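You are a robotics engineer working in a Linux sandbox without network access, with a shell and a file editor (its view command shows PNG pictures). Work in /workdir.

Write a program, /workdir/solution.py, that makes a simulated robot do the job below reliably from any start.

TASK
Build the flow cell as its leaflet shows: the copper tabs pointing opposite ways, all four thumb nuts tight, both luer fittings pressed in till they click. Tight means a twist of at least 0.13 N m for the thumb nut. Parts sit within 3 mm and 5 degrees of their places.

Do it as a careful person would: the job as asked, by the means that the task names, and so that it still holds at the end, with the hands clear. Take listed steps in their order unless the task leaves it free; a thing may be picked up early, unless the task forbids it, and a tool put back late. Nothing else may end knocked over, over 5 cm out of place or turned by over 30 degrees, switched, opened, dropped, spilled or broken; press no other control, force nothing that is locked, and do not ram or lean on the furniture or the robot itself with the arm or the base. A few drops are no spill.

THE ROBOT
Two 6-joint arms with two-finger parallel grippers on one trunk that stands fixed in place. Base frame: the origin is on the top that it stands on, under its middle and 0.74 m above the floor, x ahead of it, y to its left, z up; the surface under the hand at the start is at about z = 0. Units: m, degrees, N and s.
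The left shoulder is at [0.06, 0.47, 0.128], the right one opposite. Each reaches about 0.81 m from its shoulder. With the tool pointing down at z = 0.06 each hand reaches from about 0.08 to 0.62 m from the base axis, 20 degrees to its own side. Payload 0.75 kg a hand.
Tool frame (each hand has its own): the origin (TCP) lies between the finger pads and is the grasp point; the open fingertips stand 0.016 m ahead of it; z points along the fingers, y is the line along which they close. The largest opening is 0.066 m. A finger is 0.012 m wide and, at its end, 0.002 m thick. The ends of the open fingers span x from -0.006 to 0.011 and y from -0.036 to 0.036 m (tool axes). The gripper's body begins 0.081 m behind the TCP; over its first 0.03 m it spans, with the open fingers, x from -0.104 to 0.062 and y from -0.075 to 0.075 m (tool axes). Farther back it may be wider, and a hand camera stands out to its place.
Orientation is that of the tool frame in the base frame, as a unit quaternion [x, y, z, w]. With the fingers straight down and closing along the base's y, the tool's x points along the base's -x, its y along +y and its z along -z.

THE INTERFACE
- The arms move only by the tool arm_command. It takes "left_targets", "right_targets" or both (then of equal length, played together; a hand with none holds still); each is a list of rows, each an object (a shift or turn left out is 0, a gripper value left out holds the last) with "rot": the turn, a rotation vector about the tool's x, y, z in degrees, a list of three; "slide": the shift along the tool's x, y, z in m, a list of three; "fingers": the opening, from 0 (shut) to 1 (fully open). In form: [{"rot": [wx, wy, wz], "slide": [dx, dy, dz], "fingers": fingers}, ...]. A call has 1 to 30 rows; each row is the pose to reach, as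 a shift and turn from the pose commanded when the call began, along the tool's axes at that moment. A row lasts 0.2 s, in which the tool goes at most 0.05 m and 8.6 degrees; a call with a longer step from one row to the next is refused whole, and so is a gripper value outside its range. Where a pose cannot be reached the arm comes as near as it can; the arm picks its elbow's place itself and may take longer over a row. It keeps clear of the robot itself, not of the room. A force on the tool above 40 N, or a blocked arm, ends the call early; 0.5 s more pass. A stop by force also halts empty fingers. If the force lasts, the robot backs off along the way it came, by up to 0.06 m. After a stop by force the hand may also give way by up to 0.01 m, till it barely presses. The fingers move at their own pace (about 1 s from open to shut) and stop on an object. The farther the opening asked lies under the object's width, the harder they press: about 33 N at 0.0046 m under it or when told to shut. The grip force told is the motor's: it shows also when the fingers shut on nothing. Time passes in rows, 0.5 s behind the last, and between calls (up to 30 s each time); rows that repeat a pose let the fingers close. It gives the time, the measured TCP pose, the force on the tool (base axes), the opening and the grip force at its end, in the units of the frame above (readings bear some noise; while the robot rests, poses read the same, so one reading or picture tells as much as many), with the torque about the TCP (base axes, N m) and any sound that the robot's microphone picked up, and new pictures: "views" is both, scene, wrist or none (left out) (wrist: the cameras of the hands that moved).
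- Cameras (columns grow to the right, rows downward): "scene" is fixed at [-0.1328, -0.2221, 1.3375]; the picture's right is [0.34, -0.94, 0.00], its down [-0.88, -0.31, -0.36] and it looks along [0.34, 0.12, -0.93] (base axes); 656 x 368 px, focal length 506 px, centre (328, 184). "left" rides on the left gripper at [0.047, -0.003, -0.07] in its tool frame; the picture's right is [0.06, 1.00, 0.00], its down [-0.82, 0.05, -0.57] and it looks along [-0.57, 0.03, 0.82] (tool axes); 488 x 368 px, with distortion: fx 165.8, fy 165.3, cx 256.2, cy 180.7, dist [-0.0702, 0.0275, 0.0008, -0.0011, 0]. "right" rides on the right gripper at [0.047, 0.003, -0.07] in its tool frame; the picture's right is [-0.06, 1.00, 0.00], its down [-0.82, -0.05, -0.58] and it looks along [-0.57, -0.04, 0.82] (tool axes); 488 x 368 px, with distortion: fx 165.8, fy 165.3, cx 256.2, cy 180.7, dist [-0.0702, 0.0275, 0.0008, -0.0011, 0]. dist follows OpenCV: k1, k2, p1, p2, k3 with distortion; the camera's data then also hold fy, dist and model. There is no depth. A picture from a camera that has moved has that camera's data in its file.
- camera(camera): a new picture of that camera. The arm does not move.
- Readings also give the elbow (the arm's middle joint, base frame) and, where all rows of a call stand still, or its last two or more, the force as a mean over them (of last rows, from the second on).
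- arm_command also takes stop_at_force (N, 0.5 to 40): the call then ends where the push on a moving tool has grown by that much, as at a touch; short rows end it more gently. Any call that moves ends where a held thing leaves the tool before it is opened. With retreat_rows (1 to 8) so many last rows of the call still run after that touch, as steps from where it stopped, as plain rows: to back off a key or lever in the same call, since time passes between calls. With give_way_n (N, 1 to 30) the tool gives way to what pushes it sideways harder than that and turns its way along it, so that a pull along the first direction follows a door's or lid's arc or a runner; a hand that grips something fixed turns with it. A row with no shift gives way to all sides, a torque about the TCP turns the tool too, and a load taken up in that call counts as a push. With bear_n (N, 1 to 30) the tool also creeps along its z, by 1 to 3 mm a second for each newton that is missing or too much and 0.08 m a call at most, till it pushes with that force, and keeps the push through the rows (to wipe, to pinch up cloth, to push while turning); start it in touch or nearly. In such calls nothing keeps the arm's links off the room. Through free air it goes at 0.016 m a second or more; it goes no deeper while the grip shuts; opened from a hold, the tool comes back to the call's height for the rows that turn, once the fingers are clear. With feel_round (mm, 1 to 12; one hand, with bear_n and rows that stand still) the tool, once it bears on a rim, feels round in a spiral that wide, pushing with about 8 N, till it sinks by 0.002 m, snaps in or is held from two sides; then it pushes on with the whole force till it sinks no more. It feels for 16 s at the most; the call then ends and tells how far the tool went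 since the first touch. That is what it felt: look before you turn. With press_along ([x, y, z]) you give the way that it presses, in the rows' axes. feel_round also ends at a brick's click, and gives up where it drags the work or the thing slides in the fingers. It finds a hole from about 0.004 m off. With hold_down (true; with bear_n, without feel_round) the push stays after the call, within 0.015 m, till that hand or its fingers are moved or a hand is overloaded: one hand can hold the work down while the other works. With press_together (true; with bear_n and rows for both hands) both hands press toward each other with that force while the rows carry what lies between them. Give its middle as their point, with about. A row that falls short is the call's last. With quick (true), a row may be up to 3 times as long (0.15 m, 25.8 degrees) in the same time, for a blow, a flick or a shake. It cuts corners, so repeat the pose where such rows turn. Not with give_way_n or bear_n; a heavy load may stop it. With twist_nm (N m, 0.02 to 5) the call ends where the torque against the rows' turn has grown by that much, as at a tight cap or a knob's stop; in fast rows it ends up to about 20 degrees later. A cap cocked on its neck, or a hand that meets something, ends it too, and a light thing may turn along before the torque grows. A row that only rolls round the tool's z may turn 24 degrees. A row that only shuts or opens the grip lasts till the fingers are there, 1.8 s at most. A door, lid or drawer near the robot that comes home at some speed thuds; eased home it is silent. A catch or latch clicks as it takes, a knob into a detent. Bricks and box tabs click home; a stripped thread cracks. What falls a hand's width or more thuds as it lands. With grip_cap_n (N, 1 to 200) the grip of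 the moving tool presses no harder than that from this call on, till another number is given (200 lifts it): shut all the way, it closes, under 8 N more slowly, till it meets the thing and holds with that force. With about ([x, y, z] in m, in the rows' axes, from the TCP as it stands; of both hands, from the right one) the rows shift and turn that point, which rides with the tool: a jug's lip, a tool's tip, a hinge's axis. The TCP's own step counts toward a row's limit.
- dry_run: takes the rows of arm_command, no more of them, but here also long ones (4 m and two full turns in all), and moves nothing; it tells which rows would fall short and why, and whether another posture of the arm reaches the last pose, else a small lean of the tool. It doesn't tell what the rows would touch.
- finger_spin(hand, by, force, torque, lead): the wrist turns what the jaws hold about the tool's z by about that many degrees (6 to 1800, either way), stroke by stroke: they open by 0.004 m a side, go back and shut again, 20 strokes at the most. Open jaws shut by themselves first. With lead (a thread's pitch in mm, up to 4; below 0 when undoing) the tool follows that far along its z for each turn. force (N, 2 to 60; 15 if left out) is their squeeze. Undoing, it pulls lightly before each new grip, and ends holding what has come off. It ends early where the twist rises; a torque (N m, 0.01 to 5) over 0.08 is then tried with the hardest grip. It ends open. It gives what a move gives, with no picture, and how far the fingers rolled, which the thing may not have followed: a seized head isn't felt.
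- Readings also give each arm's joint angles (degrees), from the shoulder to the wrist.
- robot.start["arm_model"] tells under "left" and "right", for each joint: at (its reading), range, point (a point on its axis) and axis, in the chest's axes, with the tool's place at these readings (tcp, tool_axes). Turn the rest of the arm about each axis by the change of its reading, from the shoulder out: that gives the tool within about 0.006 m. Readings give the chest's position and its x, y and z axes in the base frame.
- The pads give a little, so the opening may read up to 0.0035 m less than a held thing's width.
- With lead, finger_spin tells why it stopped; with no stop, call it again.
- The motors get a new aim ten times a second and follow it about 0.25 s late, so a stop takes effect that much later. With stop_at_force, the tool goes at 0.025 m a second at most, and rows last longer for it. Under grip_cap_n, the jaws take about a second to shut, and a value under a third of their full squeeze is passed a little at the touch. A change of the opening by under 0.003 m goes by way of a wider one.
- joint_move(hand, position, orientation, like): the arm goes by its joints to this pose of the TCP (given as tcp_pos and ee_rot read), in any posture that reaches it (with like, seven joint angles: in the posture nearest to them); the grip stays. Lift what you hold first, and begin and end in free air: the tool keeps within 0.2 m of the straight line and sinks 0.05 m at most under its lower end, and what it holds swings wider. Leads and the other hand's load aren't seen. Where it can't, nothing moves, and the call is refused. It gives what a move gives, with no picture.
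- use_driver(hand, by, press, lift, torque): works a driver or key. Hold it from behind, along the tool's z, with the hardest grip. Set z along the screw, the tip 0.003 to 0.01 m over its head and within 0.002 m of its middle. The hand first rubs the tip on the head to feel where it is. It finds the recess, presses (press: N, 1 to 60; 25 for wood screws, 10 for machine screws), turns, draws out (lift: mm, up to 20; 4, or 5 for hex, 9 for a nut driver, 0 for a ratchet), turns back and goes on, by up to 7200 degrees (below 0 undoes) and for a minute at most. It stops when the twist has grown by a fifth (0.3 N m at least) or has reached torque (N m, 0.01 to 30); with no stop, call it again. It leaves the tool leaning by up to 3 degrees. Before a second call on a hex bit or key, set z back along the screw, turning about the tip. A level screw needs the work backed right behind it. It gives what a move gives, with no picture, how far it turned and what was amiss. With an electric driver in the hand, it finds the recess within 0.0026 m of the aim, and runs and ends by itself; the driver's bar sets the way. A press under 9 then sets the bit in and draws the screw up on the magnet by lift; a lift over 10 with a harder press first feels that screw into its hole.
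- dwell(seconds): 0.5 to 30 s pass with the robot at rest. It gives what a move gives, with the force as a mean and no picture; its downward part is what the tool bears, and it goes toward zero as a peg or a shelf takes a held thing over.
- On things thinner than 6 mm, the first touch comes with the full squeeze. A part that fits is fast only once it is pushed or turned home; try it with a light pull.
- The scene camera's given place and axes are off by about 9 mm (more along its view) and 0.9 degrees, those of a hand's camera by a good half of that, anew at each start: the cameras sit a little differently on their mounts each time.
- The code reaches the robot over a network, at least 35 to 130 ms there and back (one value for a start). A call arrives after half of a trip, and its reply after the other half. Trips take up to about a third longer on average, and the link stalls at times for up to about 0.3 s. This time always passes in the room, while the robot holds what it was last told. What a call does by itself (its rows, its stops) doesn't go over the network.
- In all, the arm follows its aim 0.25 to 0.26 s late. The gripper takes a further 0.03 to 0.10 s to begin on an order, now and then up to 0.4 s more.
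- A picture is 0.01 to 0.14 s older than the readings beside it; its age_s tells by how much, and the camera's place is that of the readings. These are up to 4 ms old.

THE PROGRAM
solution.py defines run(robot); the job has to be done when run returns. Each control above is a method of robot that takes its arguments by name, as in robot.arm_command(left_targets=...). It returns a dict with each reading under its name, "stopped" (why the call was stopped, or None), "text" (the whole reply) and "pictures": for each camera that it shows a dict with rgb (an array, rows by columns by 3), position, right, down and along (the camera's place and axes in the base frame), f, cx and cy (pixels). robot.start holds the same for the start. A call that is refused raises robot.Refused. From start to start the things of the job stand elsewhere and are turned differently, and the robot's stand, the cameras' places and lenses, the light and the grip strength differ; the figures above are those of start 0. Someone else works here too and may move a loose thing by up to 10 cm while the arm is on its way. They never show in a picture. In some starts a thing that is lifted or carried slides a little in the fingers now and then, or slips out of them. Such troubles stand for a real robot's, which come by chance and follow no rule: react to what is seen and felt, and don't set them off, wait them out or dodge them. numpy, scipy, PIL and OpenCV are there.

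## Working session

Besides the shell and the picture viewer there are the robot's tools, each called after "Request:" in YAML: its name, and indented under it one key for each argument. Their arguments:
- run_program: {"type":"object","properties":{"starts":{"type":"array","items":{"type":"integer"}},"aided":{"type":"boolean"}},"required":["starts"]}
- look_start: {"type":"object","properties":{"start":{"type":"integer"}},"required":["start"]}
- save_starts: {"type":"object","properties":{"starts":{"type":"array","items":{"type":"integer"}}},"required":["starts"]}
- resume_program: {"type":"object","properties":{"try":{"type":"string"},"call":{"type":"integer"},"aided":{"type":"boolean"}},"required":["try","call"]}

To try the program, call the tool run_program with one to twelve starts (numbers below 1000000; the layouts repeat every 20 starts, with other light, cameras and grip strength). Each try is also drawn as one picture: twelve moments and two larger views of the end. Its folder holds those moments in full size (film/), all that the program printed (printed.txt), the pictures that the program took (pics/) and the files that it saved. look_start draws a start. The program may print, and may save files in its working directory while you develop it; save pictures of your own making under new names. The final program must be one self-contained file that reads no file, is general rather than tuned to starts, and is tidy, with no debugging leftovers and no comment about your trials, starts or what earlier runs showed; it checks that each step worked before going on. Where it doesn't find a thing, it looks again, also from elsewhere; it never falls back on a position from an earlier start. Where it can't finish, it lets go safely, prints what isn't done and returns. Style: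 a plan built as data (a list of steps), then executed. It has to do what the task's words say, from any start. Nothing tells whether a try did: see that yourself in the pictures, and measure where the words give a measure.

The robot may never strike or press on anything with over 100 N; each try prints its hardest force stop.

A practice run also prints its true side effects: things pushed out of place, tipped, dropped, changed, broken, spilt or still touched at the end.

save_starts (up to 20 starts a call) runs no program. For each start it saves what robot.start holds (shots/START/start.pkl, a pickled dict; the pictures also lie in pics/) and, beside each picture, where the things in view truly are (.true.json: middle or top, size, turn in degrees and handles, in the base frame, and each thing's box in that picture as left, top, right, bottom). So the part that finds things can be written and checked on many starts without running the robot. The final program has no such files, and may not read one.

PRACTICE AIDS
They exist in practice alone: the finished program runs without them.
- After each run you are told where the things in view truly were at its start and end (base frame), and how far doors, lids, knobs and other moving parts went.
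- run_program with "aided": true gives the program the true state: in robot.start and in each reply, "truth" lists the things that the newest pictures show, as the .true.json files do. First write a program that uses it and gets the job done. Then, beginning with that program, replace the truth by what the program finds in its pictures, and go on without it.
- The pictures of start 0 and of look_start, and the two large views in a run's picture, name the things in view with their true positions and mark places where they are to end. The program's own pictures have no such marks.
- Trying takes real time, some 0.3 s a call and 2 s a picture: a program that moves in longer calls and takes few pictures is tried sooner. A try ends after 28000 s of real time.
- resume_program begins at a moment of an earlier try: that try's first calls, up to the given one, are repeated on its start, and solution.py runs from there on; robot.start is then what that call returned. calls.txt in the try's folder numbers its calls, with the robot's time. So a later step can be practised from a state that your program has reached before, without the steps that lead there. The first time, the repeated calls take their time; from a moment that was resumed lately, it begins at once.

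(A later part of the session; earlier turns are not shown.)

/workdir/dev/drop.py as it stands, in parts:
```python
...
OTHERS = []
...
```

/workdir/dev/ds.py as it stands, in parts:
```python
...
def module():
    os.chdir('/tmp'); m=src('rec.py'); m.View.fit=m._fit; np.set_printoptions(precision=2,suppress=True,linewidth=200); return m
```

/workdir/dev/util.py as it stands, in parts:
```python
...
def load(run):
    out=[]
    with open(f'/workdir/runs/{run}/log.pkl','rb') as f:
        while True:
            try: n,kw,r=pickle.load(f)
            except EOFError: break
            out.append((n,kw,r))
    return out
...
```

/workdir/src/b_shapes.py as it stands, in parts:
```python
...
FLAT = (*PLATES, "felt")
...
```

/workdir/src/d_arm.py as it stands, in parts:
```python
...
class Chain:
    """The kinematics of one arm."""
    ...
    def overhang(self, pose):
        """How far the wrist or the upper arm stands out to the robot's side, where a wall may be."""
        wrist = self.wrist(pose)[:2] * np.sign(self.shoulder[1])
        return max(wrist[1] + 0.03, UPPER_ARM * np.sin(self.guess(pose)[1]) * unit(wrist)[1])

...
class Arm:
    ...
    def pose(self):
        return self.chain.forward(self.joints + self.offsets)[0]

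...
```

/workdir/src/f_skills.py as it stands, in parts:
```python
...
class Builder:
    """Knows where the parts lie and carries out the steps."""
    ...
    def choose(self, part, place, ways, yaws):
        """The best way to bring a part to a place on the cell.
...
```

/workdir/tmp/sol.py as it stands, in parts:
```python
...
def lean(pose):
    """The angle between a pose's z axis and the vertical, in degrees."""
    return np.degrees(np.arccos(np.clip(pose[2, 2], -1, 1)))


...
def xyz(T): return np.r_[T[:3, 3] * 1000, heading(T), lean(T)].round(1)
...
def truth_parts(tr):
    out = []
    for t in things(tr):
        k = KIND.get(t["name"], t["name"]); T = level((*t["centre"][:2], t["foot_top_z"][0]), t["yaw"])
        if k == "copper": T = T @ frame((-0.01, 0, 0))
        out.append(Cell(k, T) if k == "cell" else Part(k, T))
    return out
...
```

```bash
cd /workdir; sed -n 380,730p src/f_skills.py
```

```text
        least = 0.7 if part.kind in FLAT else 0.6
        for _ in range(3):
            view = arm.look()
            seen = arm.behold(view, part, part.pose, least)
            if not seen:
                arm.waver()
                seen = arm.behold(view, part, part.pose, least)
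            if not seen or abs(wrap(heading(part.pose @ grip) - heading(above))) > 20:
                raise Trouble(f"the {part.kind} doesn't lie as it seemed to")
            way = apart(arm.pose, part.pose @ grip)
            arm.settle(raised(part.pose @ grip, clear), 1.3 * MM, 5)
            if way < 6 * MM:
                break

    def lift(self, arm, part, grip):
        if not (self.pinch if part.kind == "felt" else self.clasp)(arm, part, grip):
            arm.fingers(opening_for(part.kind))
            arm.glide(raised(arm.pose, 0.04), 0.01)
            raise Trouble(f"the fingers didn't get hold of the {part.kind}")
        arm.load, arm.hold = part, inverse(arm.pose) @ part.pose
        arm.hold[1, 3] = 0
        self.loose = [other for other in self.loose if other is not part]
        self.dips = 0
        arm.glide(raised(arm.pose, 0.04), 0.008)

    def clasp(self, arm, part, grip):
        """Lowers the fingers round a part and shuts them; tells whether they hold it."""
        arm.glide(part.pose @ grip, 0.005, stop_at_force=15)
        log("   at grip", show(inverse(part.pose @ grip) @ arm.pose), arm.push)  #dev
        short = arm.pose[2, 3] - (part.pose @ grip)[2, 3]
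        return short < bite(part.kind) - 1 * MM and self.close_on(arm, part.kind)

    def pinch(self, arm, part, grip):
        """Takes the felt by its upper edge, whose height it feels first; the rest must stand clear."""
        part.pose = raised(part.pose, self.touch(arm, raised(part.pose @ grip, bite(part.kind)), 12 * MM))
        goal, lead = part.pose @ grip, 0.0
        for _ in range(4):
            arm.fingers(opening_for(part.kind))
            arm.settle(raised(goal, lead), 1.2 * MM, 3)
            holds, short = self.close_on(arm, part.kind), arm.pose[2, 3] - goal[2, 3]
            log("   pinch", show(inverse(goal) @ arm.pose), arm.push)  #dev
            if holds and abs(short) < 0.7 * MM:
                return True
            lead -= 0.6 * short if holds else max(short, 0.5 * MM)
        return holds and abs(short) < 1.3 * MM

    def close_on(self, arm, kind):
        """Shuts the fingers, and tells whether they stopped at the width of the part."""
        arm.fingers(0)
        log("   width", arm.opening, arm.reply[arm.side + "_grip_force"])  #dev
        return abs(arm.opening - width_of(kind) + 1 * MM) < 3 * MM

    def measure(self, arm, target, place):
        """The load's pose in the frame of a place on the target, from a new picture."""
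        self.doubts = 0 if self.watch(arm, target) else self.doubts + 1
        if self.doubts >= 3:
            self.doubts = 0
            arm.waver()
            raise Trouble(f"the {target.kind} isn't where it seemed to be")
        miss = inverse(target.pose @ place) @ arm.pose @ arm.hold
        log("   miss", show(miss), arm.reply[arm.side + "_wrist_force"])  #dev
        return miss

    def align(self, arm, target, place, tolerance=0.9 * MM):
        """Holds the load at a place on the target, as the camera sees the two."""
        for _ in range(4):
            arm.settle(target.pose @ place @ inverse(arm.hold), tolerance, 4)
            miss = self.measure(arm, target, place)
            if np.hypot(*miss[:2, 3]) < tolerance + 0.3 * MM and lean(miss) < 2 and not self.doubts:
                if abs(heading(miss)) < 1 or arm.load.kind in ROUND:
                    return
        if np.linalg.norm(miss[:3, 3]) > 5 * MM:
            raise Trouble(f"the {arm.load.kind} can't be lined up")

    def dip(self, arm, target, mouth, aside, depth):
        """Lowers the load gently at a mouth, a pose in the target's frame; tells where it got to."""
        goal = target.pose @ mouth @ frame((*aside, 0)) @ inverse(arm.hold)
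        arm.run_up(raised(goal, 1 * MM), depth + 1 * MM)
        arm.sink(goal[2, 3] - depth, TOUCH)
        log("   dip", self.dips, aside * 1000)  #dev
        return self.measure(arm, target, mouth)

    def insert(self, arm, target, mouth, depth, enough):
        """Dips the load into a mouth till it sinks in far enough.

        Each dip makes up for where the earlier ones came down, and after some it feels round.
        """
        lead = np.zeros(2)
        for _ in range(8):
            radius = min(0.5 * MM * np.sqrt(max(self.dips - 1, 0)), 2.2 * MM)
            around = radius * np.array([np.cos(2.4 * self.dips), np.sin(2.4 * self.dips)])
            miss = self.dip(arm, target, mouth, lead + around, depth)
            if miss[2, 3] < -enough and np.hypot(*miss[:2, 3]) < 3 * MM and lean(miss) < 4.5:
                return
            self.dips += 1
            lead = np.clip(lead - 0.4 * (miss[:2, 3] - around), -4 * MM, 4 * MM)
            if miss[2, 3] < -2 * MM:
                arm.glide(raised(arm.pose, 5 * MM - miss[2, 3]), 0.006, free=False)
        raise Trouble(f"the {arm.load.kind} won't go in")

    def let_go(self, arm, seat):
        part, arm.load = arm.load, None
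        arm.fingers(opening_for(part.kind) - 5 * MM * (part.kind == "luer"))
        self.cell.fitted.append(Part(part.kind, seat))
        arm.glide(at_height(arm.pose, CARRY_HEIGHT), 0.015)

    def put_back(self):
        """Sets a load down where it was taken from."""
        for arm in self.arms:
            if arm.load:
                part = Part(arm.load.kind, level(self.home[:3, 3], heading(self.home)))
                goal = self.home @ inverse(arm.hold)
                arm.travel(raised(goal, 0.02))
                arm.settle(raised(goal, 5 * MM), 1.5 * MM, 3)
                arm.sink(goal[2, 3] - 2.5 * MM, TOUCH - 2)
                arm.load = None
                arm.fingers(opening_for(part.kind))
                self.loose.append(part)

    def lies_flat(self, arm):
        """Whether the topmost plate is seen to lie at its seat."""
        cell, view = self.cell, arm.look()
        plate = cell.plates()[-1]
        view.cover(cell.pose, cell.rods())
        seat = inverse(view.pose) @ cell.pose @ plate.pose
        fit = view.grope(seat, plate.edges, ASKEW)
        miss = inverse(seat) @ fit.pose
        log("   CHECK", plate.kind, round(fit.support, 2), round(fit.shown, 2), show(miss))  #dev
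        near_truth(self.robot, self.cell.pose, plate.kind)  #dev
        return fit.support > 0.65 and lean(miss) < 2 and np.linalg.norm(miss[:3, 3]) < 3.5 * MM

    def touch(self, arm, goal, opening):
        """Presses the fingertips on what they should meet at a pose; tells how far above it they stop."""
        arm.fingers(opening)
        arm.glide(raised(goal, 0.022), 0.012)
        arm.settle(raised(goal, 0.014), 1.2 * MM, 3)
        arm.sink(goal[2, 3] - 6 * MM, TOUCH + 2)
        height = arm.pose[2, 3] - goal[2, 3]
        log("   pat", opening, (arm.pose[:3, 3] - goal[:3, 3]) * 1000, arm.push)  #dev
        arm.glide(raised(arm.pose, 0.015), 0.008, free=False)
        return height

    def pat(self, arm, opening):
        """Touches the part laid last; tells how far above its place its top is."""
        part = self.cell.fitted[-1]
        tool = self.cell.pose @ part.pose @ self.choice.grip
        top = (self.cell.pose @ part.pose)[2, 3] + HEIGHT[part.kind]
        return self.touch(arm, raised(tool, top - lowest(tool)), opening)

    def straddle(self, rod):
        """Brings open, upright fingers round the nut on a rod, with the wrist rolled back."""
        cell = self.cell
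        grip = level((*RODS[rod], cell.top())) @ grip_on("nut", 0, 0)

        arm = min(self.arms, key=lambda arm: arm.chain.strain(arm.upright((cell.pose @ grip)[:3, 3]))
                  + 0.3 * (apart(arm.pose, cell.pose) > 0.1))

        def tool():
            return arm.upright((cell.pose @ grip)[:3, 3], -STROKE / 2)

        self.take_turn(arm)
        if abs(arm.opening - opening_for("nut")) > 2 * MM:
            arm.fingers(opening_for("nut"))
        self.come_over(arm, inverse(cell.pose) @ at_height(tool(), CARRY_HEIGHT))
        for _ in range(2):
            arm.settle(at_height(tool(), ROD_TOP + 0.014 + FINGERTIP), 1.3 * MM, 4)
            self.watch(arm, cell)
            if apart(arm.pose, tool()) < 1.6 * MM:
                break
        arm.glide(tool(), 0.005, stop_at_force=15)
        near_truth(self.robot, cell.pose @ grip, "nut", 0.01)  #dev
        log("   straddle", arm.side, rod, round(arm.rolled), (inverse(cell.pose @ grip) @ arm.pose)[:3, 3] * 1000, round(lean(arm.pose), 1))  #dev
        if np.linalg.norm(arm.pose[:3, 3] - tool()[:3, 3]) > 5 * MM:
            self.leave_nut(arm)
            raise Trouble("the fingers didn't get round the nut")
        return arm

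    def leave_nut(self, arm):
        arm.fingers(opening_for("nut"))
        arm.glide(at_height(arm.pose, CARRY_HEIGHT), 0.015)

    # ---- steps

    def calibrate(self, side):
        """Parks an arm and finds out how its camera sits."""
        arm = next(arm for arm in self.arms if arm.side == side)
        self.park(arm)
        views = []
        for opening in (FULL_OPENING, 0.03):
            arm.fingers(opening)
            views.append((View(self.robot.camera(camera=side)["pictures"][side]), arm.opening))
        if not arm.find_mount(views):
            arm.travel(self.outlook(arm, 0.3, 30))
            raise Trouble(f"the {side} camera doesn't show its fingers")
        log("mount", show(arm.mount))  #dev

    def locate(self, kind):
        """Finds the base."""
        for view, middle, span in self.surveys():
            cell = Cell(kind, level((*middle, 0)))
            for score, cell.pose in view.match(cell, cell.pose, span, 3 * MM, 2):
                log("   candidate", kind, round(score, 2), xyz(cell.pose))  #dev
                self.cell = cell
                arm = min(self.arms, key=lambda arm: np.linalg.norm(arm.chain.wrist(pointing_down(cell.pose[:3, 3]))))
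                self.take_turn(arm)
                if score > PLAIN - 0.1 and self.find_cell(arm, arm.upright(cell.pose[:3, 3])):
                    return
        raise Trouble("the base isn't to be seen")

    def stack(self, kind):
        """Threads a plate onto the four rods; a second copper plate with its tab the other way."""
        cell = self.cell
        yaws = [round(heading(plate.pose) + 180) % 360 for plate in cell.plates() if plate.kind == kind == "copper"]
        arm, seat = self.fetch(kind, (0, 0, cell.top()), yaws=yaws)
        self.align(arm, cell, at_height(seat, ROD_TOP + 5 * MM))
        self.insert(arm, cell, at_height(seat, ROD_TOP), 9 * MM, 5.5 * MM)
        tips = lowest(inverse(arm.hold))
        arm.glide(cell.pose @ raised(seat, max(-tips, 0) + 0.8 * MM) @ inverse(arm.hold), 0.007, free=False)
        log("   down", show(inverse(cell.pose @ seat) @ arm.pose @ arm.hold), arm.reply[arm.side + "_wrist_force"])  #dev
        self.let_go(arm, seat)

    def bed_down(self, kind):
        """Sees that the plate lies flat on the stack, and presses it down if it doesn't."""
        arm = self.choice.arm
        if not self.lies_flat(arm):
            height = self.pat(arm, 48 * MM)
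            arm.glide(at_height(arm.pose, CARRY_HEIGHT), 0.015, opening=FULL_OPENING)
            if not self.lies_flat(arm) and height > 3 * MM:
                raise Trouble(f"the {kind} hangs on the rods")

    def inlay(self, kind):
        """Sets the felt into the window of the topmost frame, till the fingertips reach the rim."""
        plate = self.cell.plates()[-1]
        arm, seat = self.fetch(kind, plate.pose[:3, 3])
        window, mouth = self.top_plate(arm), raised(inverse(plate.pose) @ seat, HEIGHT[plate.kind])
        arm.glide(window.pose @ raised(mouth, 0.025) @ inverse(arm.hold))
        self.watch(arm, window)
        self.align(arm, window, raised(mouth, 6 * MM))
        tips = lowest(inverse(arm.hold))
        log("   tips", tips * 1000)  #dev
        self.insert(arm, window, mouth, tips + 1 * MM, tips - 1.9 * MM)
        self.let_go(arm, seat)

    def tuck_in(self, kind):
        """Feels that the felt is flush with its frame, and takes it up again if it isn't."""
        arm, cell = self.choice.arm, self.cell
        rim = self.pat(arm, 42 * MM)
        proud = self.pat(arm, 12 * MM) - rim
        arm.glide(at_height(arm.pose, ROD_TOP + 0.025), 0.015, opening=opening_for(kind))
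        arm.look(); near_truth(self.robot, self.cell.pose, kind)  #dev
        if proud > 1.2 * MM:
            felt = Part(kind, raised(cell.pose @ cell.fitted[-1].pose, proud))
            arm.expect(TUMBLED)
            if not arm.behold(arm.look(), felt, felt.pose, 0.6):
                raise Trouble("the felt stands out of the frame")
            flat = level(apply(felt.pose, (0, 0, HEIGHT[kind])) - (0, 0, HEIGHT[kind]), heading(felt.pose))
            self.pick(arm, felt, inverse(felt.pose) @ flat @ self.choice.grip)
            cell.fitted.pop()
            raise Missing("the felt stood out of the frame")

    def put_on(self, rod):
        """Sets a nut on a rod."""
        cell = self.cell
        arm, seat = self.fetch("nut", (*RODS[rod], cell.top()), range(0, 360, 30))
        self.align(arm, cell, at_height(seat, ROD_TOP + 5 * MM))
        self.insert(arm, cell, at_height(seat, ROD_TOP), 7 * MM, 4 * MM)
        self.let_go(arm, at_height(seat, ROD_TOP - 8 * MM))

    def run_down(self, rod):
        """Spins the nut down till two strokes in a row are stopped, keeping the hand over the rod."""
        arm, nut = self.straddle(rod), self.cell.fitted[-1]
        start, place, stops = arm.aim, arm.pose[:3, 3], 0
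        for stroke in range(16):
            if not self.close_on(arm, "nut"):
                absent = stroke == 0 and arm.opening < 8 * MM
                self.leave_nut(arm)
                if not absent:
                    raise Trouble("the fingers lost the nut")
                self.cell.fitted.pop()
                raise Missing("there is no nut on the rod")
            stops = 0 if arm.roll(STROKE / 2 - arm.rolled, 4 if stops else 23, twist_nm=SNUG) else stops + 1
            log("   stroke", stroke, round(arm.rolled), "T", round(arm.torque, 2), "w", arm.opening, (arm.pose[:3, 3] - place) * 1000)  #dev
            if stops == 2:
                nut.pose = at_height(nut.pose, self.cell.top())
                self.leave_nut(arm)
                return
            arm.fingers(2 * NUT_RADIUS + 8 * MM)
            if not stops:
                start = frame(np.clip(0.7 * (place - arm.pose[:3, 3]), -3 * MM, 3 * MM)) @ start
            turned = arm.rolled + STROKE / 2
            arm.send([start @ level((0, 0, 0), angle) for angle in np.linspace(turned, 0, int(abs(turned) / 23) + 2)])
            if np.linalg.norm(arm.pose[:3, 3] - place) > 6 * MM:
                break
        self.leave_nut(arm)
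        raise Trouble("the nut isn't down yet")

    def wring_nut(self, rod):
        """Turns a nut on in small steps till it is tight; returns their torques less the wrist's friction.

        Fingers that slip on the nut wander off it, which ends the turn too.
        """
        arm = self.straddle(rod)
        idle = np.mean([arm.wring() for _ in range(5)])
        if not self.close_on(arm, "nut"):
            self.leave_nut(arm)
            raise Trouble("the fingers didn't get hold of the nut")
        place, twists = arm.pose, [arm.wring() - idle for _ in range(3)]
        while arm.rolled < STROKE / 2 and apart(arm.pose, place) < 2.3 * MM and np.median(twists[-3:]) < TIGHT:
            twists.append(arm.wring() - idle)
        log("   tighten", rod, round(idle * 100), np.round(np.array(twists) * 100).astype(int), round(apart(arm.pose, place) * 1000, 1), arm.opening)  #dev
        self.leave_nut(arm)
        return twists

    def tighten(self, rod):
        """Tightens a nut over again till it is tight from the very start of a new grip."""
        reached = 0
        for _ in range(4):
            twists = self.wring_nut(rod)
            if np.median(twists[1:4]) > TIGHT - 0.01:
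                return
            reached = max(reached, np.sort(twists)[-2])
        if reached < TIGHT_ENOUGH:
            raise Trouble("the nut isn't tight yet")

    def press_in(self, kind):
        """Pushes a luer fitting into a port of the end plate till it clicks."""
        plate = self.cell.plates()[-1]
        arm, seat = self.fetch(kind, self.next_port())
        if self.choice.part.kind == "lying luer" and not arm.look().shows_bore(inverse(arm.mount) @ arm.hold):
            self.turn_round(arm, self.choice.part)
            raise Trouble("the luer lay the wrong way round")
        lid, mouth = self.top_plate(arm), inverse(plate.pose) @ seat
        arm.glide(lid.pose @ raised(mouth, 0.015) @ inverse(arm.hold))
        self.watch(arm, lid)
        self.align(arm, lid, raised(mouth, 5 * MM))
        arm.sounds = ""
        self.insert(arm, lid, mouth, 6.5 * MM, 3.5 * MM)
        for _ in range(14):
            if "snap" in arm.sounds or arm.push > arm.idle + 21:
                break
            arm.send([raised(arm.aim, -depth * MM) for depth in (1, 2, 2)])
            log("   press", show(inverse(lid.pose @ mouth) @ arm.pose @ arm.hold), arm.push, arm.sounds)  #dev
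        if "snap" not in arm.sounds or self.measure(arm, lid, mouth)[2, 3] > -4.5 * MM:
            raise Trouble("the luer didn't click")
        self.let_go(arm, raised(seat, -LUER_STEM))
        arm.look(); near_truth(self.robot, self.cell.pose, "luer")  #dev
```

```bash
cd /workdir; cat dev/rec.py dev/drop.py dev/build.py dev/ed.py; cat dev/tr.sh dev/dr.sh; cat dev/t20.py
```

```text
# ---- dev only
import pickle, sys, time
np.set_printoptions(precision=1, suppress=True, linewidth=200)
LOG = open("trace.txt", "w")
FITS = open("fits.pkl", "wb")
def log(*a): print(*a, file=LOG, flush=True)
def show(T):
    x = untwist(T); return np.r_[x[:3] * 1000, np.degrees(x[3:])].round(1)
def xyz(T): return np.r_[T[:3, 3] * 1000, heading(T), lean(T)].round(1)
T0, SPENT = time.time(), {}
_fit, _init = View.fit, View.__init__
def _init2(s, picture):
    _init(s, picture); s.tag = picture.get("tag")
def _fit2(s, pose, shape, spread, *a, **k):
    f = _fit(s, pose, shape, spread, *a, **k)
    E = shape(inverse(f.pose)[:3, 3]); E = E[s.shows(apply(f.pose, E[None, :, :3]))[0] & (E[:, 6] > 0)]
    pickle.dump((s.tag, getattr(getattr(shape, "__self__", None), "kind", "other"), pose, f.pose, E.astype("f4"), f.support, 100 * f.shown), FITS); FITS.flush()
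    return f
View.fit, View.__init__ = _fit2, _init2
class Recorder:
    def __init__(s, robot):
        s.robot, s.start, s.Refused, s.calls = robot, robot.start, robot.Refused, []
        s.file = open("log.pkl", "wb"); s.n = s.base = s._c = s.clock = 0; s.truth = robot.start.get("truth")
        s.dump("start", {}, robot.start)
    def dump(s, name, kw, r):
        for c, p in (r.get("pictures") or {}).items(): p["tag"] = (s.n, c)
        r = dict(r, n=s.n)
        if r.get("pictures"):
            r["pictures"] = {c: {**p, "rgb": cv2.imencode(".png", np.asarray(p["rgb"]))[1].tobytes()} for c, p in r["pictures"].items()}
        pickle.dump((name, kw, r), s.file); s.file.flush()
    def __getattr__(s, name):
        def f(**kw):
            t = time.time(); r = getattr(s.robot, name)(**kw); e = SPENT.setdefault(name, [0, 0]); e[0] += 1; e[1] += time.time() - t; s.n += 1; s.dump(name, kw, r); s.clock = r.get("clock", getattr(s, "_c", 0)); s._c = s.clock
            if r.get("truth"): s.truth = r["truth"]
            extra = [l for l in r["text"].split("\n") if l and not l.startswith(("left_", "right_", "chest", "clock", "pictures", "left joints", "right joints", "truth", "stops so far"))]
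            if name == "camera": log("   #", s.n, "camera", kw["camera"])
            elif r.get("stopped") or extra: log("   #", s.n, name, "|".join(extra)[:600])
            return r
        return f
KIND = {"copper collector": "copper", "graphite electrode": "graphite", "flow frame": "frame", "membrane plate": "membrane", "carbon felt block": "felt", "thumb nut": "nut", "cell base": "cell", "luer fitting": "luer"}
def things(tr): return tr["things"] if isinstance(tr, dict) else tr
def truth_parts(tr):
    out = []
    for t in things(tr):
        k = KIND.get(t["name"], t["name"]); T = level((*t["centre"][:2], t["foot_top_z"][0]), t["yaw"])
        if k == "copper": T = T @ frame((-0.01, 0, 0))
        out.append(Cell(k, T) if k == "cell" else Part(k, T))
    return out
def near_truth(robot, T, kind=None, r=0.07):
    for t in things(robot.truth or []):
        if np.hypot(*(np.array(t["centre"][:2]) - T[:2, 3])) < r and (kind is None or KIND.get(t["name"], t["name"]) in (kind, "cell")): log("      truth", t["name"], t["centre"], t["yaw"], t["tilt"], t["foot_top_z"])
def _enc(o, memo):
    if isinstance(o, (Recorder, View)): return ("@", None, type(o).__name__, None)
    if type(o).__name__ in ("Part", "Cell", "Arm", "Chain", "Builder", "Choice"):
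        if id(o) in memo: return ("@", id(o), None, None)
        memo.add(id(o)); return ("@", id(o), type(o).__name__, _enc({k: v for k, v in o.__dict__.items() if k != "reply"}, memo))
    if isinstance(o, dict): return ("@d", [(_enc(k, memo), _enc(v, memo)) for k, v in o.items()])
    if isinstance(o, (list, tuple)): return ("@l" if isinstance(o, list) else "@t", [_enc(x, memo) for x in o])
    return o
def _dec(o, memo, robot):
    if not isinstance(o, tuple): return o
    if o[0] == "@d": return dict((_dec(k, memo, robot), _dec(v, memo, robot)) for k, v in o[1])
    if o[0] in ("@l", "@t"): return (list if o[0] == "@l" else tuple)(_dec(x, memo, robot) for x in o[1])
    if o[1] is None: return robot if o[2] == "Recorder" else None
    if o[2] is None: return memo[o[1]]
    c = globals()[o[2]]; x = memo[o[1]] = c.__new__(c); x.__dict__.update(_dec(o[3], memo, robot)); return x
def save(b, done=0):
    n = b.robot.n
    pickle.dump((_enc(b, set()), done), open(f"state{n}.pkl", "wb"))
    log("SAVED", n, "clock", b.robot.clock, "real", round(time.time() - T0), "cpu", round(time.process_time()), {k: (v[0], round(v[1])) for k, v in SPENT.items()})
def restore(robot, run, call):
    e, done = pickle.load(open(f"/workdir/runs/{run}/state{call}.pkl", "rb")); robot.n = call
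    b = _dec(e, {}, robot); b.done = done
    for a in b.arms: a.reply = {"stopped": None, a.side + "_wrist_force": [0, 0, 0]}
    return b
RESUME = None
def resumed(robot):
    b = restore(robot, *RESUME[:2]); b.__dict__.setdefault("dips", 0)
    for a in b.arms: a.__dict__.setdefault("idle", 0.0)
    return b
def resume_steps(b, steps):
    if not RESUME: return 0, steps
    done = steps.index(RESUME[3]) if len(RESUME) > 3 else b.done
    return done, steps[:done + (RESUME[2] if len(RESUME) > 2 else 99)]
def all_truth(b):
    for t in things(b.robot.truth or []): log("      truth", t["name"], t["centre"], t["yaw"], t["tilt"], t["foot_top_z"])
def trouble_hook(b, done):
    save(b, done)
    if b.robot.truth:
        b.robot.camera(camera="scene"); log("      truth:", [(KIND.get(t["name"], t["name"]), np.round(np.array(t["centre"]) * 1000).astype(int).tolist(), t["yaw"], t["tilt"]) for t in things(b.robot.truth) if t["foot_top_z"][0] < 0.02 or t["tilt"] > 2])
def end_hook(b):
    if b.robot.truth: b.robot.camera(camera="scene"); all_truth(b)

# ---- deliberate drops
PLAN = PLAN[:3] + [("drop_test", i) for i in range(4)]
_recognise = View.recognise
OTHERS = []
def _rec(s, kind, *a):
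    return [p for p in _recognise(s, kind, *a) if all(np.hypot(*(p.pose[:2, 3] - o)) > 0.025 for o in OTHERS)]
View.recognise = _rec
def nut_truth(b, arm, name):
    b.robot.camera(camera=arm.side)
    log("      NOW", [(np.round(np.array(t["centre"]) * 1000).astype(int).tolist(), t["yaw"], t["tilt"]) for t in things(b.robot.truth or []) if KIND.get(t["name"]) == name and all(np.hypot(*(np.array(t["centre"][:2]) - o)) > 0.025 for o in OTHERS)])
_put_back = Builder.put_back
def _pb(s):
    arms = [a for a in s.arms if a.load]; k = [name_of(a.load.kind) for a in arms]; _put_back(s)
    for a, n in zip(arms, k): log("   PUT", xyz(s.home), "tool", xyz(a.pose), "tilt", round(tilt_of(a.pose))); nut_truth(s, a, n)
Builder.put_back = _pb
def drop_test(s, i, kind="nut"):
    if not OTHERS:
        parts = s.search(kind); ch = min((s.choose(p, (*RODS[0], 0.069), range(0, 360, 30), ()) for p in parts), key=lambda c: c.cost)
        OTHERS.extend(p.pose[:2, 3].copy() for p in parts if p is not ch.part); s.loose = [ch.part]; log("OTHERS", OTHERS)
    s.take_up(kind, (*RODS[i % 4], 0.069), range(0, 360, 30), ())
    arm = s.choice.arm; nut_truth(s, arm, kind)
    rng = np.random.default_rng(int(abs(s.cell.pose[0, 3]) * 1e7) + i)
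    if i == 3:
        s.put_back(); return
    tilt, up = rng.uniform(25, 65), rng.choice([0.0, 0.03, 0.07])
    here = arm.pose; goal = pointing_down(here[:3, 3] + (0, 0, up + 0.01), heading(here), tilt)
    arm.glide(goal); arm.load = None; arm.fingers(FULL_OPENING); s.robot.dwell(seconds=1.5)
    log("   RELEASED", round(tilt), xyz(arm.pose)); arm.glide(pointing_down((*here[:2, 3], CARRY_HEIGHT), heading(here), 0)); nut_truth(s, arm, kind)
Builder.drop_test = drop_test
import sys,glob
code=''.join(open(f).read() for f in sorted(glob.glob('/workdir/src/*.py')))
if sys.argv[1:]==['final']:
    code=''.join(l for l in code.splitlines(True) if not l.rstrip().endswith('#dev'))
else:
    code=code.replace('builder = Builder(robot)','builder = resumed(robot) if RESUME else Builder(robot)')
    code+=''.join(open('/workdir/dev/'+n).read() if n.endswith('.py') else n+'\n' for n in ['rec.py']+sys.argv[1:])
open('/workdir/solution.py','w').write(code); compile(code,'solution.py','exec'); print(len(code.splitlines()),'lines')
def edit(p, *pairs):
    p='/workdir/src/'+p; s=open(p).read()
    for a,b in pairs:
        assert s.count(a)==1,(p,a,s.count(a))
        s=s.replace(a,b)
    open(p,'w').write(s)
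def swap(p, start, end, new):
    p='/workdir/src/'+p; s=open(p).read(); assert s.count(start)==1,(start,s.count(start)); a=s.index(start); b=s.index(end,a+1) if end else len(s)
    open(p,'w').write(s[:a]+new+s[b:])
#!/bin/bash
# tr.sh RUN [from-pattern] [n] : compact trace
awk '/ camera /{n=$2; next} /^      ->|settle|SAVED/{next} /^   load/{l=" | load " $2 " " $3; next} /^   learn/{printf "%s learn %s %s %s %s%s\n", n,$2,$3,$4,$5,l; l=""; next} /NOT SEEN/{print n, $0 l; l=""; next} {print}' /workdir/runs/$1/trace.txt | tr -s ' ' | cut -c1-190
#!/bin/bash
bash /workdir/dev/tr.sh $1 | grep -E "STEP drop|TROUBLE|NOW|PUT|RELEASED|stance|ring|CHOICE|NOT SEEN|at grip|width|force|DROP|nut 0|nut 1" | sed -e 's/learn //' -e 's/ innov//' | cut -c1-150
from ds import *
import time
m=module()
S=pickle.load(open('/workdir/shots/1/start.pkl','rb'))
class R: start=S
b=m.Builder(R()); b.cell=m.Cell('cell',m.level((.239,-.125,0),-89)); b.clearings=[np.array([.395,-.177,0]),np.array([.465,-.164,0])]
for k in ('upturned nut','lying nut','leaning nut'):
    for yaw in (0,90,180,270):
        t=time.time(); c=b.choose_righting(m.Part(k,m.level((.39,-.17,0),yaw)))
        T=c.part.pose@c.grip; U=c.seat@c.grip
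        print(k,yaw,round(c.cost+4,2),c.arm.side,'take',m.xyz(T)[3],round(m.tilt_of(T)),'give',m.xyz(U)[:4],round(m.tilt_of(U)),round(time.time()-t,1))
```

```bash
cd /workdir/dev; cat ds.py | head -40; ls ../shots/5/pics; cat > t30.py <<'E'
from ds import *
import json,time,glob
m=module()
import sys
old=m.Chain.strain
def no_over(s,pose):
    o=s.overhang; s.overhang=lambda p:0
    try: return old(s,pose)
    finally: del s.overhang
for n in range(20):
    S=pickle.load(open(f'/workdir/shots/{n}/start.pkl','rb'))
    class R: start=S
    tr=json.load(open(glob.glob(f'/workdir/shots/{n}/pics/*scene.true.json')[0]))
    parts=m.truth_parts(tr)
    b=m.Builder(R()); cells=[p for p in parts if p.kind=='cell']
    if not cells: print(n,'no cell'); continue
    b.cell=cells[0]
    out=[]
    for p in parts:
        if p.kind not in m.HEIGHT: continue
        res=[]
        for f in (old,no_over):
            m.Chain.strain=f
            c=b.choose(p,(0,0,0.04),(0,180) if p.kind in m.FLAT else range(0,360,30),())
            res.append((c.arm.side[0],round(c.cost+4,2),round(180-m.lean(c.grip)),round(c.arm.chain.overhang(p.pose@c.grip)*1e3),round(c.arm.chain.overhang(b.cell.pose@c.seat@c.grip)*1e3)))
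        if res[0][:3]!=res[1][:3] or res[0][1]>1.0: out.append(f"{p.kind} {m.xyz(p.pose)[[0,1,3]].round().tolist()} new{res[0]} old{res[1]}")
    print(n,'cell',m.xyz(b.cell.pose)[[0,1,3]].round().tolist(),len(parts)); [print('    ',o) for o in out]
E
time python3 t30.py
```

```text
from util import *
import zlib,glob
def records(m,run,what):
    L={e[2].get('n',i):e[2] for i,e in enumerate(load(run))}
    alltruth=[]
    for r in L.values():
        if r.get('truth'): alltruth+=[p for p in m.truth_parts(r['truth']) if p.pose[2,3]<.017]
    f=open(f'/workdir/tmp/ds/{run}.pkl','rb')
    while True:
        try: e=pickle.load(f)
        except Exception: return
        if e[0]!=what: continue
        n,c=e[1]['tag']; v=m.View(dec(L[n])['pictures'][c]); v.pose=e[1]['pose']; v.covers=e[1]['covers']
        v.clear=np.frombuffer(zlib.decompress(e[1]['clear']),'u1').reshape(v.clear.shape).astype('f4')
        yield n,c,v,e[2:],m.truth_parts(L[n]['truth']),alltruth
def part(m,p):
    return m.Cell(p[0],p[1],1.0,[m.Part(*q) for q in p[2]]) if p[2] is not None else m.Part(p[0],p[1])
def runs(): return [os.path.basename(f)[:-4] for f in sorted(glob.glob('/workdir/tmp/ds/*.pkl'))]
def module():
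    os.chdir('/tmp'); m=src('rec.py'); m.View.fit=m._fit; np.set_printoptions(precision=2,suppress=True,linewidth=200); return m
000_left.json
000_left.png
000_left.true.json
000_right.json
000_right.png
000_right.true.json
000_scene.json
000_scene.png
000_scene.true.json
0 cell [305.0, -30.0, -90.0] 16
     copper [230.0, 232.0, 97.0] new('l', np.float64(1.57), 0, -7, -203) old('l', np.float64(1.57), 0, -7, -203)
     gasket [335.0, 119.0, -83.0] new('l', np.float64(1.52), 35, -52, -119) old('l', np.float64(1.52), 35, -52, -119)
     frame [245.0, 108.0, -83.0] new('l', np.float64(1.02), 10, -63, -169) old('l', np.float64(1.02), 10, -63, -169)
     membrane [153.0, -310.0, -84.0] new('r', np.float64(2.48), 0, 82, -152) old('r', np.float64(0.96), 0, 82, -152)
     gasket [409.0, 254.0, -83.0] new('l', np.float64(1.54), 35, -22, -119) old('l', np.float64(1.54), 35, -22, -119)
     graphite [424.0, 130.0, -83.0] new('l', np.float64(1.28), 0, -120, -202) old('l', np.float64(1.28), 0, -120, -202)
1 cell [239.0, -125.0, -89.0] 16
     copper [231.0, 210.0, 70.0] new('l', np.float64(1.53), 35, -5, -174) old('l', np.float64(1.53), 35, -5, -174)
     gasket [273.0, 62.0, -110.0] new('l', np.float64(1.51), 35, -82, -174) old('l', np.float64(1.51), 35, -82, -174)
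     frame [188.0, 92.0, -110.0] new('r', np.float64(1.21), 10, -208, -39) old('r', np.float64(1.21), 10, -208, -39)
     membrane [260.0, -400.0, -90.0] new('r', np.float64(1.01), 0, 23, -67) old('r', np.float64(1.01), 0, 23, -67)
     gasket [400.0, 149.0, -110.0] new('l', np.float64(1.54), 35, -67, -174) old('l', np.float64(1.54), 35, -67, -174)
     graphite [357.0, 31.0, -110.0] new('l', np.float64(1.52), 35, -115, -173) old('l', np.float64(1.52), 35, -115, -173)
     end plate [315.0, 179.0, -110.0] new('l', np.float64(1.54), 35, -36, -172) old('l', np.float64(1.54), 35, -36, -172)
2 cell [297.0, -40.0, -94.0] 16
     copper [288.0, 233.0, 88.0] new('l', np.float64(1.54), 35, -5, -126) old('l', np.float64(1.54), 35, -5, -126)
     gasket [373.0, 104.0, -92.0] new('l', np.float64(1.52), 35, -72, -126) old('l', np.float64(1.52), 35, -72, -126)
     frame [283.0, 108.0, -92.0] new('l', np.float64(1.1), 10, -75, -176) old('l', np.float64(1.1), 10, -75, -176)
     membrane [158.0, -304.0, -93.0] new('r', np.float64(2.15), 0, 74, -142) old('r', np.float64(0.94), 0, 74, -142)
     gasket [468.0, 225.0, -92.0] new('l', np.float64(1.56), 35, -40, -126) old('l', np.float64(1.56), 35, -40, -126)
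     graphite [462.0, 100.0, -92.0] new('l', np.float64(1.45), 10, -126, -177) old('l', np.float64(1.45), 10, -126, -177)
     end plate [378.0, 229.0, -92.0] new('l', np.float64(1.04), 10, -42, -176) old('l', np.float64(1.04), 10, -42, -176)
3 cell [282.0, -35.0, -17.0] 16
     copper [129.0, 262.0, 100.0] new('l', np.float64(2.16), 0, 56, -200) old('l', np.float64(1.4), 0, 56, -200)
     graphite [168.0, -246.0, -71.0] new('r', np.float64(0.82), 0, 31, -139) old('r', np.float64(0.71), 0, 31, -139)
     gasket [238.0, 154.0, -80.0] new('l', np.float64(1.43), 0, -58, -200) old('l', np.float64(1.43), 0, -58, -200)
     membrane [209.0, -364.0, -71.0] new('r', np.float64(1.42), 0, 57, -140) old('r', np.float64(1.12), 0, 59, -140)
     gasket [306.0, 292.0, -80.0] new('l', np.float64(1.48), 0, -10, -200) old('l', np.float64(1.48), 0, -10, -200)
     graphite [327.0, 169.0, -80.0] new('l', np.float64(1.13), 0, -73, -200) old('l', np.float64(1.13), 0, -73, -200)
     copper [294.0, -334.0, -71.0] new('r', np.float64(1.06), 0, 7, -140) old('r', np.float64(1.06), 0, 7, -140)
     end plate [218.0, 277.0, -80.0] new('l', np.float64(0.75), 0, 28, -199) old('l', np.float64(0.73), 0, 28, -199)
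4 cell [302.0, -77.0, -86.0] 16
     copper [217.0, 237.0, 92.0] new('l', np.float64(1.61), 35, 30, -149) old('l', np.float64(1.51), 35, 30, -149)
     gasket [312.0, 115.0, -88.0] new('l', np.float64(1.49), 35, -50, -149) old('l', np.float64(1.49), 35, -50, -149)
     frame [222.0, 112.0, -88.0] new('r', np.float64(1.49), 35, -170, -55) old('r', np.float64(1.49), 35, -170, -55)
     membrane [278.0, -369.0, -88.0] new('r', np.float64(1.02), 0, 17, -117) old('r', np.float64(1.02), 0, 17, -117)
     gasket [398.0, 243.0, -88.0] new('l', np.float64(1.53), 35, -24, -149) old('l', np.float64(1.53), 35, -24, -149)
     graphite [402.0, 118.0, -88.0] new('l', np.float64(1.5), 35, -69, -148) old('l', np.float64(1.5), 35, -69, -148)
     end plate [308.0, 240.0, -88.0] new('l', np.float64(1.52), 35, -4, -146) old('l', np.float64(1.52), 35, -4, -146)
5 cell [279.0, -25.0, -17.0] 16
     copper [124.0, 233.0, 117.0] new('l', np.float64(1.37), 0, 32, -190) old('l', np.float64(1.16), 0, 32, -190)
     gasket [261.0, 162.0, -63.0] new('l', np.float64(1.17), 0, -60, -190) old('l', np.float64(1.17), 0, -60, -190)
     membrane [154.0, -337.0, -92.0] new('r', np.float64(3.09), 0, 98, -147) old('r', np.float64(1.27), 0, 98, -147)
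     gasket [285.0, 314.0, -63.0] new('l', np.float64(1.21), 0, 5, -190) old('l', np.float64(1.21), 0, 5, -190)
     copper [244.0, -340.0, -92.0] new('r', np.float64(1.03), 0, 31, -147) old('r', np.float64(1.02), 0, 31, -147)
     end plate [205.0, 274.0, -63.0] new('l', np.float64(0.51), 0, 33, -189) old('l', np.float64(0.45), 0, 33, -189)
6 cell [361.0, -33.0, -66.0] 16
     copper [260.0, 240.0, 90.0] new('l', np.float64(1.52), 35, 8, -130) old('l', np.float64(1.52), 35, 8, -130)
     gasket [350.0, 115.0, -90.0] new('l', np.float64(1.51), 35, -61, -130) old('l', np.float64(1.51), 35, -61, -130)
     frame [260.0, 115.0, -90.0] new('l', np.float64(1.43), 10, -64, -186) old('l', np.float64(1.43), 10, -64, -186)
     membrane [275.0, -352.0, -84.0] new('r', np.float64(1.14), 0, 17, -163) old('r', np.float64(1.14), 0, 17, -163)
     gasket [440.0, 240.0, -90.0] new('l', np.float64(1.54), 35, -31, -130) old('l', np.float64(1.54), 35, -31, -130)
     graphite [440.0, 115.0, -90.0] new('l', np.float64(1.51), 35, -78, -128) old('l', np.float64(1.51), 35, -78, -128)
     copper [365.0, -343.0, -84.0] new('r', np.float64(1.1), 0, -15, -163) old('r', np.float64(1.1), 0, -15, -163)
     end plate [350.0, 240.0, -90.0] new('l', np.float64(1.37), 10, -29, -186) old('l', np.float64(1.37), 10, -29, -186)
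7 cell [134.0, -111.0, -73.0] 16
     copper [245.0, 168.0, 94.0] new('r', np.float64(1.76), 35, -218, 6) old('r', np.float64(1.76), 35, -218, 6)
     graphite [210.0, -319.0, -73.0] new('r', np.float64(1.12), 0, 50, -48) old('r', np.float64(0.86), 0, 50, -48)
     gasket [342.0, 49.0, -86.0] new('r', np.float64(1.55), 35, -149, 6) old('r', np.float64(1.55), 35, -149, 6)
     membrane [247.0, -439.0, -73.0] new('r', np.float64(1.24), 0, 13, -50) old('r', np.float64(1.24), 0, 13, -50)
     gasket [424.0, 180.0, -86.0] new('l', np.float64(2.07), 10, -75, -217) old('l', np.float64(2.07), 10, -75, -217)
     graphite [432.0, 55.0, -86.0] new('l', np.float64(1.8), 10, -145, -216) old('l', np.float64(1.8), 10, -145, -216)
     copper [333.0, -411.0, -73.0] new('r', np.float64(1.2), 0, 1, -49) old('r', np.float64(1.2), 0, 1, -49)
     end plate [334.0, 174.0, -86.0] new('l', np.float64(1.34), 10, -51, -216) old('l', np.float64(1.34), 10, -51, -216)
8 cell [264.0, -28.0, -80.0] 16
     copper [277.0, 262.0, 95.0] new('l', np.float64(1.11), 0, -10, -191) old('l', np.float64(1.11), 0, -10, -191)
     gasket [378.0, 146.0, -85.0] new('l', np.float64(1.12), 0, -100, -191) old('l', np.float64(1.12), 0, -100, -191)
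     gasket [456.0, 279.0, -85.0] new('l', np.float64(1.16), 0, -56, -191) old('l', np.float64(1.16), 0, -56, -191)
9 cell [308.0, -46.0, -176.0] 16
     copper [247.0, 269.0, 83.0] new('l', np.float64(1.68), 35, 10, -207) old('l', np.float64(1.68), 35, 10, -207)
     gasket [321.0, 134.0, -97.0] new('l', np.float64(1.65), 35, -49, -207) old('l', np.float64(1.65), 35, -49, -207)
     frame [232.0, 145.0, -97.0] new('r', np.float64(1.51), 35, -194, -120) old('r', np.float64(1.51), 35, -194, -120)
     membrane [265.0, -292.0, -96.0] new('r', np.float64(1.01), 0, 7, -139) old('r', np.float64(1.01), 0, 7, -139)
     gasket [426.0, 247.0, -97.0] new('l', np.float64(1.69), 35, -30, -207) old('l', np.float64(1.69), 35, -30, -207)
     graphite [411.0, 123.0, -97.0] new('l', np.float64(1.66), 35, -72, -206) old('l', np.float64(1.66), 35, -72, -206)
     end plate [336.0, 258.0, -97.0] new('l', np.float64(1.47), 0, -30, -215) old('l', np.float64(1.47), 0, -30, -215)
10 cell [336.0, -24.0, -95.0] 16
     copper [257.0, 280.0, 94.0] new('l', np.float64(1.55), 35, 14, -125) old('l', np.float64(1.55), 35, 14, -125)
     gasket [356.0, 161.0, -86.0] new('l', np.float64(1.53), 35, -41, -125) old('l', np.float64(1.53), 35, -41, -125)
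     frame [266.0, 155.0, -86.0] new('l', np.float64(1.18), 10, -40, -173) old('l', np.float64(1.18), 10, -40, -173)
     membrane [267.0, -317.0, -86.0] new('r', np.float64(1.03), 0, 14, -164) old('r', np.float64(1.03), 0, 14, -164)
     gasket [437.0, 292.0, -86.0] new('l', np.float64(1.57), 35, -15, -125) old('l', np.float64(1.57), 35, -15, -125)
     graphite [445.0, 167.0, -86.0] new('l', np.float64(1.51), 10, -86, -174) old('l', np.float64(1.51), 10, -86, -174)
     end plate [347.0, 286.0, -86.0] new('l', np.float64(1.12), 10, -13, -173) old('l', np.float64(1.12), 10, -13, -173)
11 cell [265.0, -16.0, -11.0] 16
     copper [242.0, 294.0, 88.0] new('l', np.float64(1.03), 0, 19, -179) old('l', np.float64(1.03), 0, 19, -179)
     gasket [326.0, 165.0, -92.0] new('l', np.float64(1.04), 0, -76, -179) old('l', np.float64(1.04), 0, -76, -179)
     membrane [282.0, -343.0, -89.0] new('r', np.float64(1.08), 0, 13, -151) old('r', np.float64(1.08), 0, 13, -151)
     gasket [421.0, 287.0, -92.0] new('l', np.float64(1.08), 0, -46, -179) old('l', np.float64(1.08), 0, -46, -179)
     copper [372.0, -341.0, -89.0] new('r', np.float64(1.04), 0, -17, -151) old('r', np.float64(1.04), 0, -17, -151)
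12 cell [304.0, -139.0, -95.0] 16
     copper [146.0, 136.0, 114.0] new('r', np.float64(1.51), 35, -193, -23) old('r', np.float64(1.51), 35, -193, -23)
     gasket [280.0, 59.0, -66.0] new('r', np.float64(1.95), 28, -166, -27) old('r', np.float64(1.95), 28, -166, -27)
     membrane [281.0, -431.0, -89.0] new('r', np.float64(1.04), 0, 11, -76) old('r', np.float64(1.04), 0, 11, -76)
     gasket [310.0, 210.0, -66.0] new('l', np.float64(2.42), 35, -2, -199) old('l', np.float64(2.42), 35, -2, -199)
     graphite [362.0, 97.0, -66.0] new('l', np.float64(2.38), 35, -64, -199) old('l', np.float64(2.38), 35, -64, -199)
     end plate [229.0, 173.0, -66.0] new('r', np.float64(2.4), 35, -233, -19) old('r', np.float64(2.4), 35, -233, -19)
13 cell [306.0, -28.0, -86.0] 16
     copper [256.0, 240.0, 100.0] new('l', np.float64(1.52), 0, -12, -201) old('l', np.float64(1.52), 0, -12, -201)
     gasket [367.0, 133.0, -80.0] new('l', np.float64(1.5), 35, -53, -117) old('l', np.float64(1.5), 35, -53, -117)
     gasket [433.0, 273.0, -80.0] new('l', np.float64(1.53), 35, -19, -117) old('l', np.float64(1.53), 35, -19, -117)
     graphite [455.0, 150.0, -80.0] new('l', np.float64(1.24), 0, -116, -201) old('l', np.float64(1.24), 0, -116, -201)
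14 cell [138.0, -239.0, 14.0] 16
     copper [260.0, 40.0, 90.0] new('r', np.float64(1.59), 0, -206, 53) old('r', np.float64(1.35), 0, -206, 53)
     graphite [260.0, -375.0, -90.0] new('r', np.float64(1.02), 0, 27, 55) old('r', np.float64(0.79), 0, 27, 55)
     gasket [350.0, -85.0, -90.0] new('r', np.float64(1.21), 0, -131, 53) old('r', np.float64(0.98), 0, -131, 53)
     frame [260.0, -85.0, -90.0] new('r', np.float64(0.57), 0, -108, 57) old('r', np.float64(0.34), 0, -108, 57)
     membrane [260.0, -500.0, -90.0] new('r', np.float64(1.31), 0, 63, 53) old('r', np.float64(1.08), 0, 63, 53)
     frame [350.0, -375.0, -90.0] new('r', np.float64(0.64), 0, -4, 57) old('r', np.float64(0.41), 0, -4, 57)
     gasket [440.0, 40.0, -90.0] new('r', np.float64(1.79), 35, -161, -33) old('r', np.float64(1.69), 35, -161, 63)
     graphite [440.0, -85.0, -90.0] new('r', np.float64(1.15), 0, -152, 55) old('r', np.float64(0.92), 0, -152, 55)
     copper [350.0, -500.0, -90.0] new('r', np.float64(1.27), 0, 63, 53) old('r', np.float64(1.03), 0, 63, 53)
     end plate [350.0, 40.0, -90.0] new('r', np.float64(1.67), 35, -141, -29) old('r', np.float64(1.55), 10, -194, 76)
     felt [440.0, -375.0, -90.0] new('r', np.float64(0.45), 0, -21, 61) old('r', np.float64(0.22), 0, -21, 61)
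     nut [399.0, 125.0, -54.0] new('r', np.float64(1.8), 35, -207, -28) old('r', np.float64(1.7), 35, -207, 74)
     nut [551.0, -572.0, -8.0] new('r', np.float64(0.99), 10, 98, 40) old('r', np.float64(0.01), 0, 132, 64)
     nut [389.0, -268.0, -72.0] new('r', np.float64(0.3), 0, -44, 64) old('r', np.float64(0.03), 0, -44, 64)
     nut [312.0, -249.0, -2.0] new('r', np.float64(0.3), 0, -28, 64) old('r', np.float64(0.03), 0, -28, 64)
15 cell [346.0, -131.0, 140.0] 16
     copper [205.0, 188.0, 90.0] new('r', np.float64(1.9), 35, -228, -133) old('r', np.float64(1.9), 35, -228, -133)
     gasket [296.0, 63.0, -90.0] new('l', np.float64(1.87), 35, -73, -217) old('l', np.float64(1.87), 35, -73, -217)
     membrane [255.0, -425.0, -92.0] new('r', np.float64(1.12), 0, 19, -90) old('r', np.float64(1.12), 0, 19, -90)
     gasket [385.0, 189.0, -90.0] new('l', np.float64(1.89), 35, -39, -217) old('l', np.float64(1.89), 35, -39, -217)
     graphite [386.0, 64.0, -90.0] new('l', np.float64(1.86), 35, -91, -216) old('l', np.float64(1.86), 35, -91, -216)
     copper [345.0, -428.0, -92.0] new('r', np.float64(1.08), 0, 0, -90) old('r', np.float64(1.08), 0, 0, -90)
     end plate [295.0, 188.0, -90.0] new('l', np.float64(1.88), 35, -14, -215) old('l', np.float64(1.88), 35, -14, -215)
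16 cell [303.0, -40.0, -85.0] 16
     copper [192.0, 249.0, 83.0] new('l', np.float64(1.69), 35, 35, -123) old('l', np.float64(1.57), 35, 35, -123)
     gasket [268.0, 115.0, -97.0] new('l', np.float64(1.5), 35, -44, -124) old('l', np.float64(1.5), 35, -44, -124)
     frame [178.0, 125.0, -97.0] new('l', np.float64(1.08), 10, -37, -177) old('l', np.float64(1.08), 10, -37, -177)
     gasket [371.0, 229.0, -97.0] new('l', np.float64(1.54), 35, -27, -124) old('l', np.float64(1.54), 35, -27, -124)
     graphite [357.0, 104.0, -97.0] new('l', np.float64(1.42), 10, -99, -177) old('l', np.float64(1.42), 10, -99, -177)
     end plate [282.0, 239.0, -97.0] new('l', np.float64(1.03), 10, -6, -177) old('l', np.float64(1.03), 10, -6, -177)
     nut [122.0, -224.0, 73.0] new('r', np.float64(0.17), 0, 27, -138) old('r', np.float64(0.01), 0, 27, -138)
17 cell [200.0, -224.0, -159.0] 16
     copper [208.0, 106.0, 80.0] new('r', np.float64(2.08), 35, -165, -66) old('r', np.float64(1.62), 35, -165, 64)
     membrane [264.0, -543.0, -85.0] new('r', np.float64(1.54), 0, 100, 16) old('r', np.float64(1.02), 0, 106, 16)
     gasket [385.0, 74.0, -100.0] new('r', np.float64(1.97), 35, -169, -66) old('r', np.float64(1.52), 35, -169, 64)
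     copper [354.0, -535.0, -85.0] new('r', np.float64(1.32), 0, 92, 16) old('r', np.float64(0.98), 0, 99, 16)
     end plate [297.0, 90.0, -100.0] new('r', np.float64(1.93), 35, -162, -63) old('r', np.float64(1.5), 35, -162, 71)
18 cell [273.0, -21.0, -93.0] 16
     copper [266.0, 265.0, 82.0] new('l', np.float64(1.1), 0, -4, -187) old('l', np.float64(1.1), 0, -4, -187)
     gasket [337.0, 129.0, -98.0] new('l', np.float64(1.25), 0, -96, -187) old('l', np.float64(1.25), 0, -96, -187)
     gasket [444.0, 240.0, -98.0] new('l', np.float64(1.14), 0, -70, -187) old('l', np.float64(1.14), 0, -70, -187)
19 cell [289.0, -34.0, -82.0] 16
     copper [225.0, 251.0, 91.0] new('l', np.float64(1.46), 0, 6, -202) old('l', np.float64(1.46), 0, 6, -202)
     gasket [317.0, 127.0, -89.0] new('l', np.float64(1.52), 35, -47, -116) old('l', np.float64(1.52), 35, -47, -116)
     membrane [183.0, -312.0, -92.0] new('r', np.float64(1.66), 0, 62, -145) old('r', np.float64(0.97), 0, 62, -145)
     gasket [406.0, 254.0, -89.0] new('l', np.float64(1.52), 0, -55, -202) old('l', np.float64(1.52), 0, -55, -202)
     graphite [407.0, 129.0, -89.0] new('l', np.float64(1.18), 0, -116, -202) old('l', np.float64(1.18), 0, -116, -202)
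real	4m7.140s
user	4m4.747s
sys	0m0.440s
```

```bash
cd /workdir; python3 - <<'E'
p='dev/drop.py'; s=open(p).read()
s=s.replace("rng.uniform(25, 65)","rng.uniform(20, 45)")
s=s.replace("    if not OTHERS:\n","    if not OTHERS:\n        s.taken += [p for p in truth_parts(s.robot.start['truth']) if p.kind in FLAT]\n")
open(p,'w').write(s)
E
cp -r src tmp/src_v5; python3 dev/build.py drop.py
```

```text
2087 lines
```

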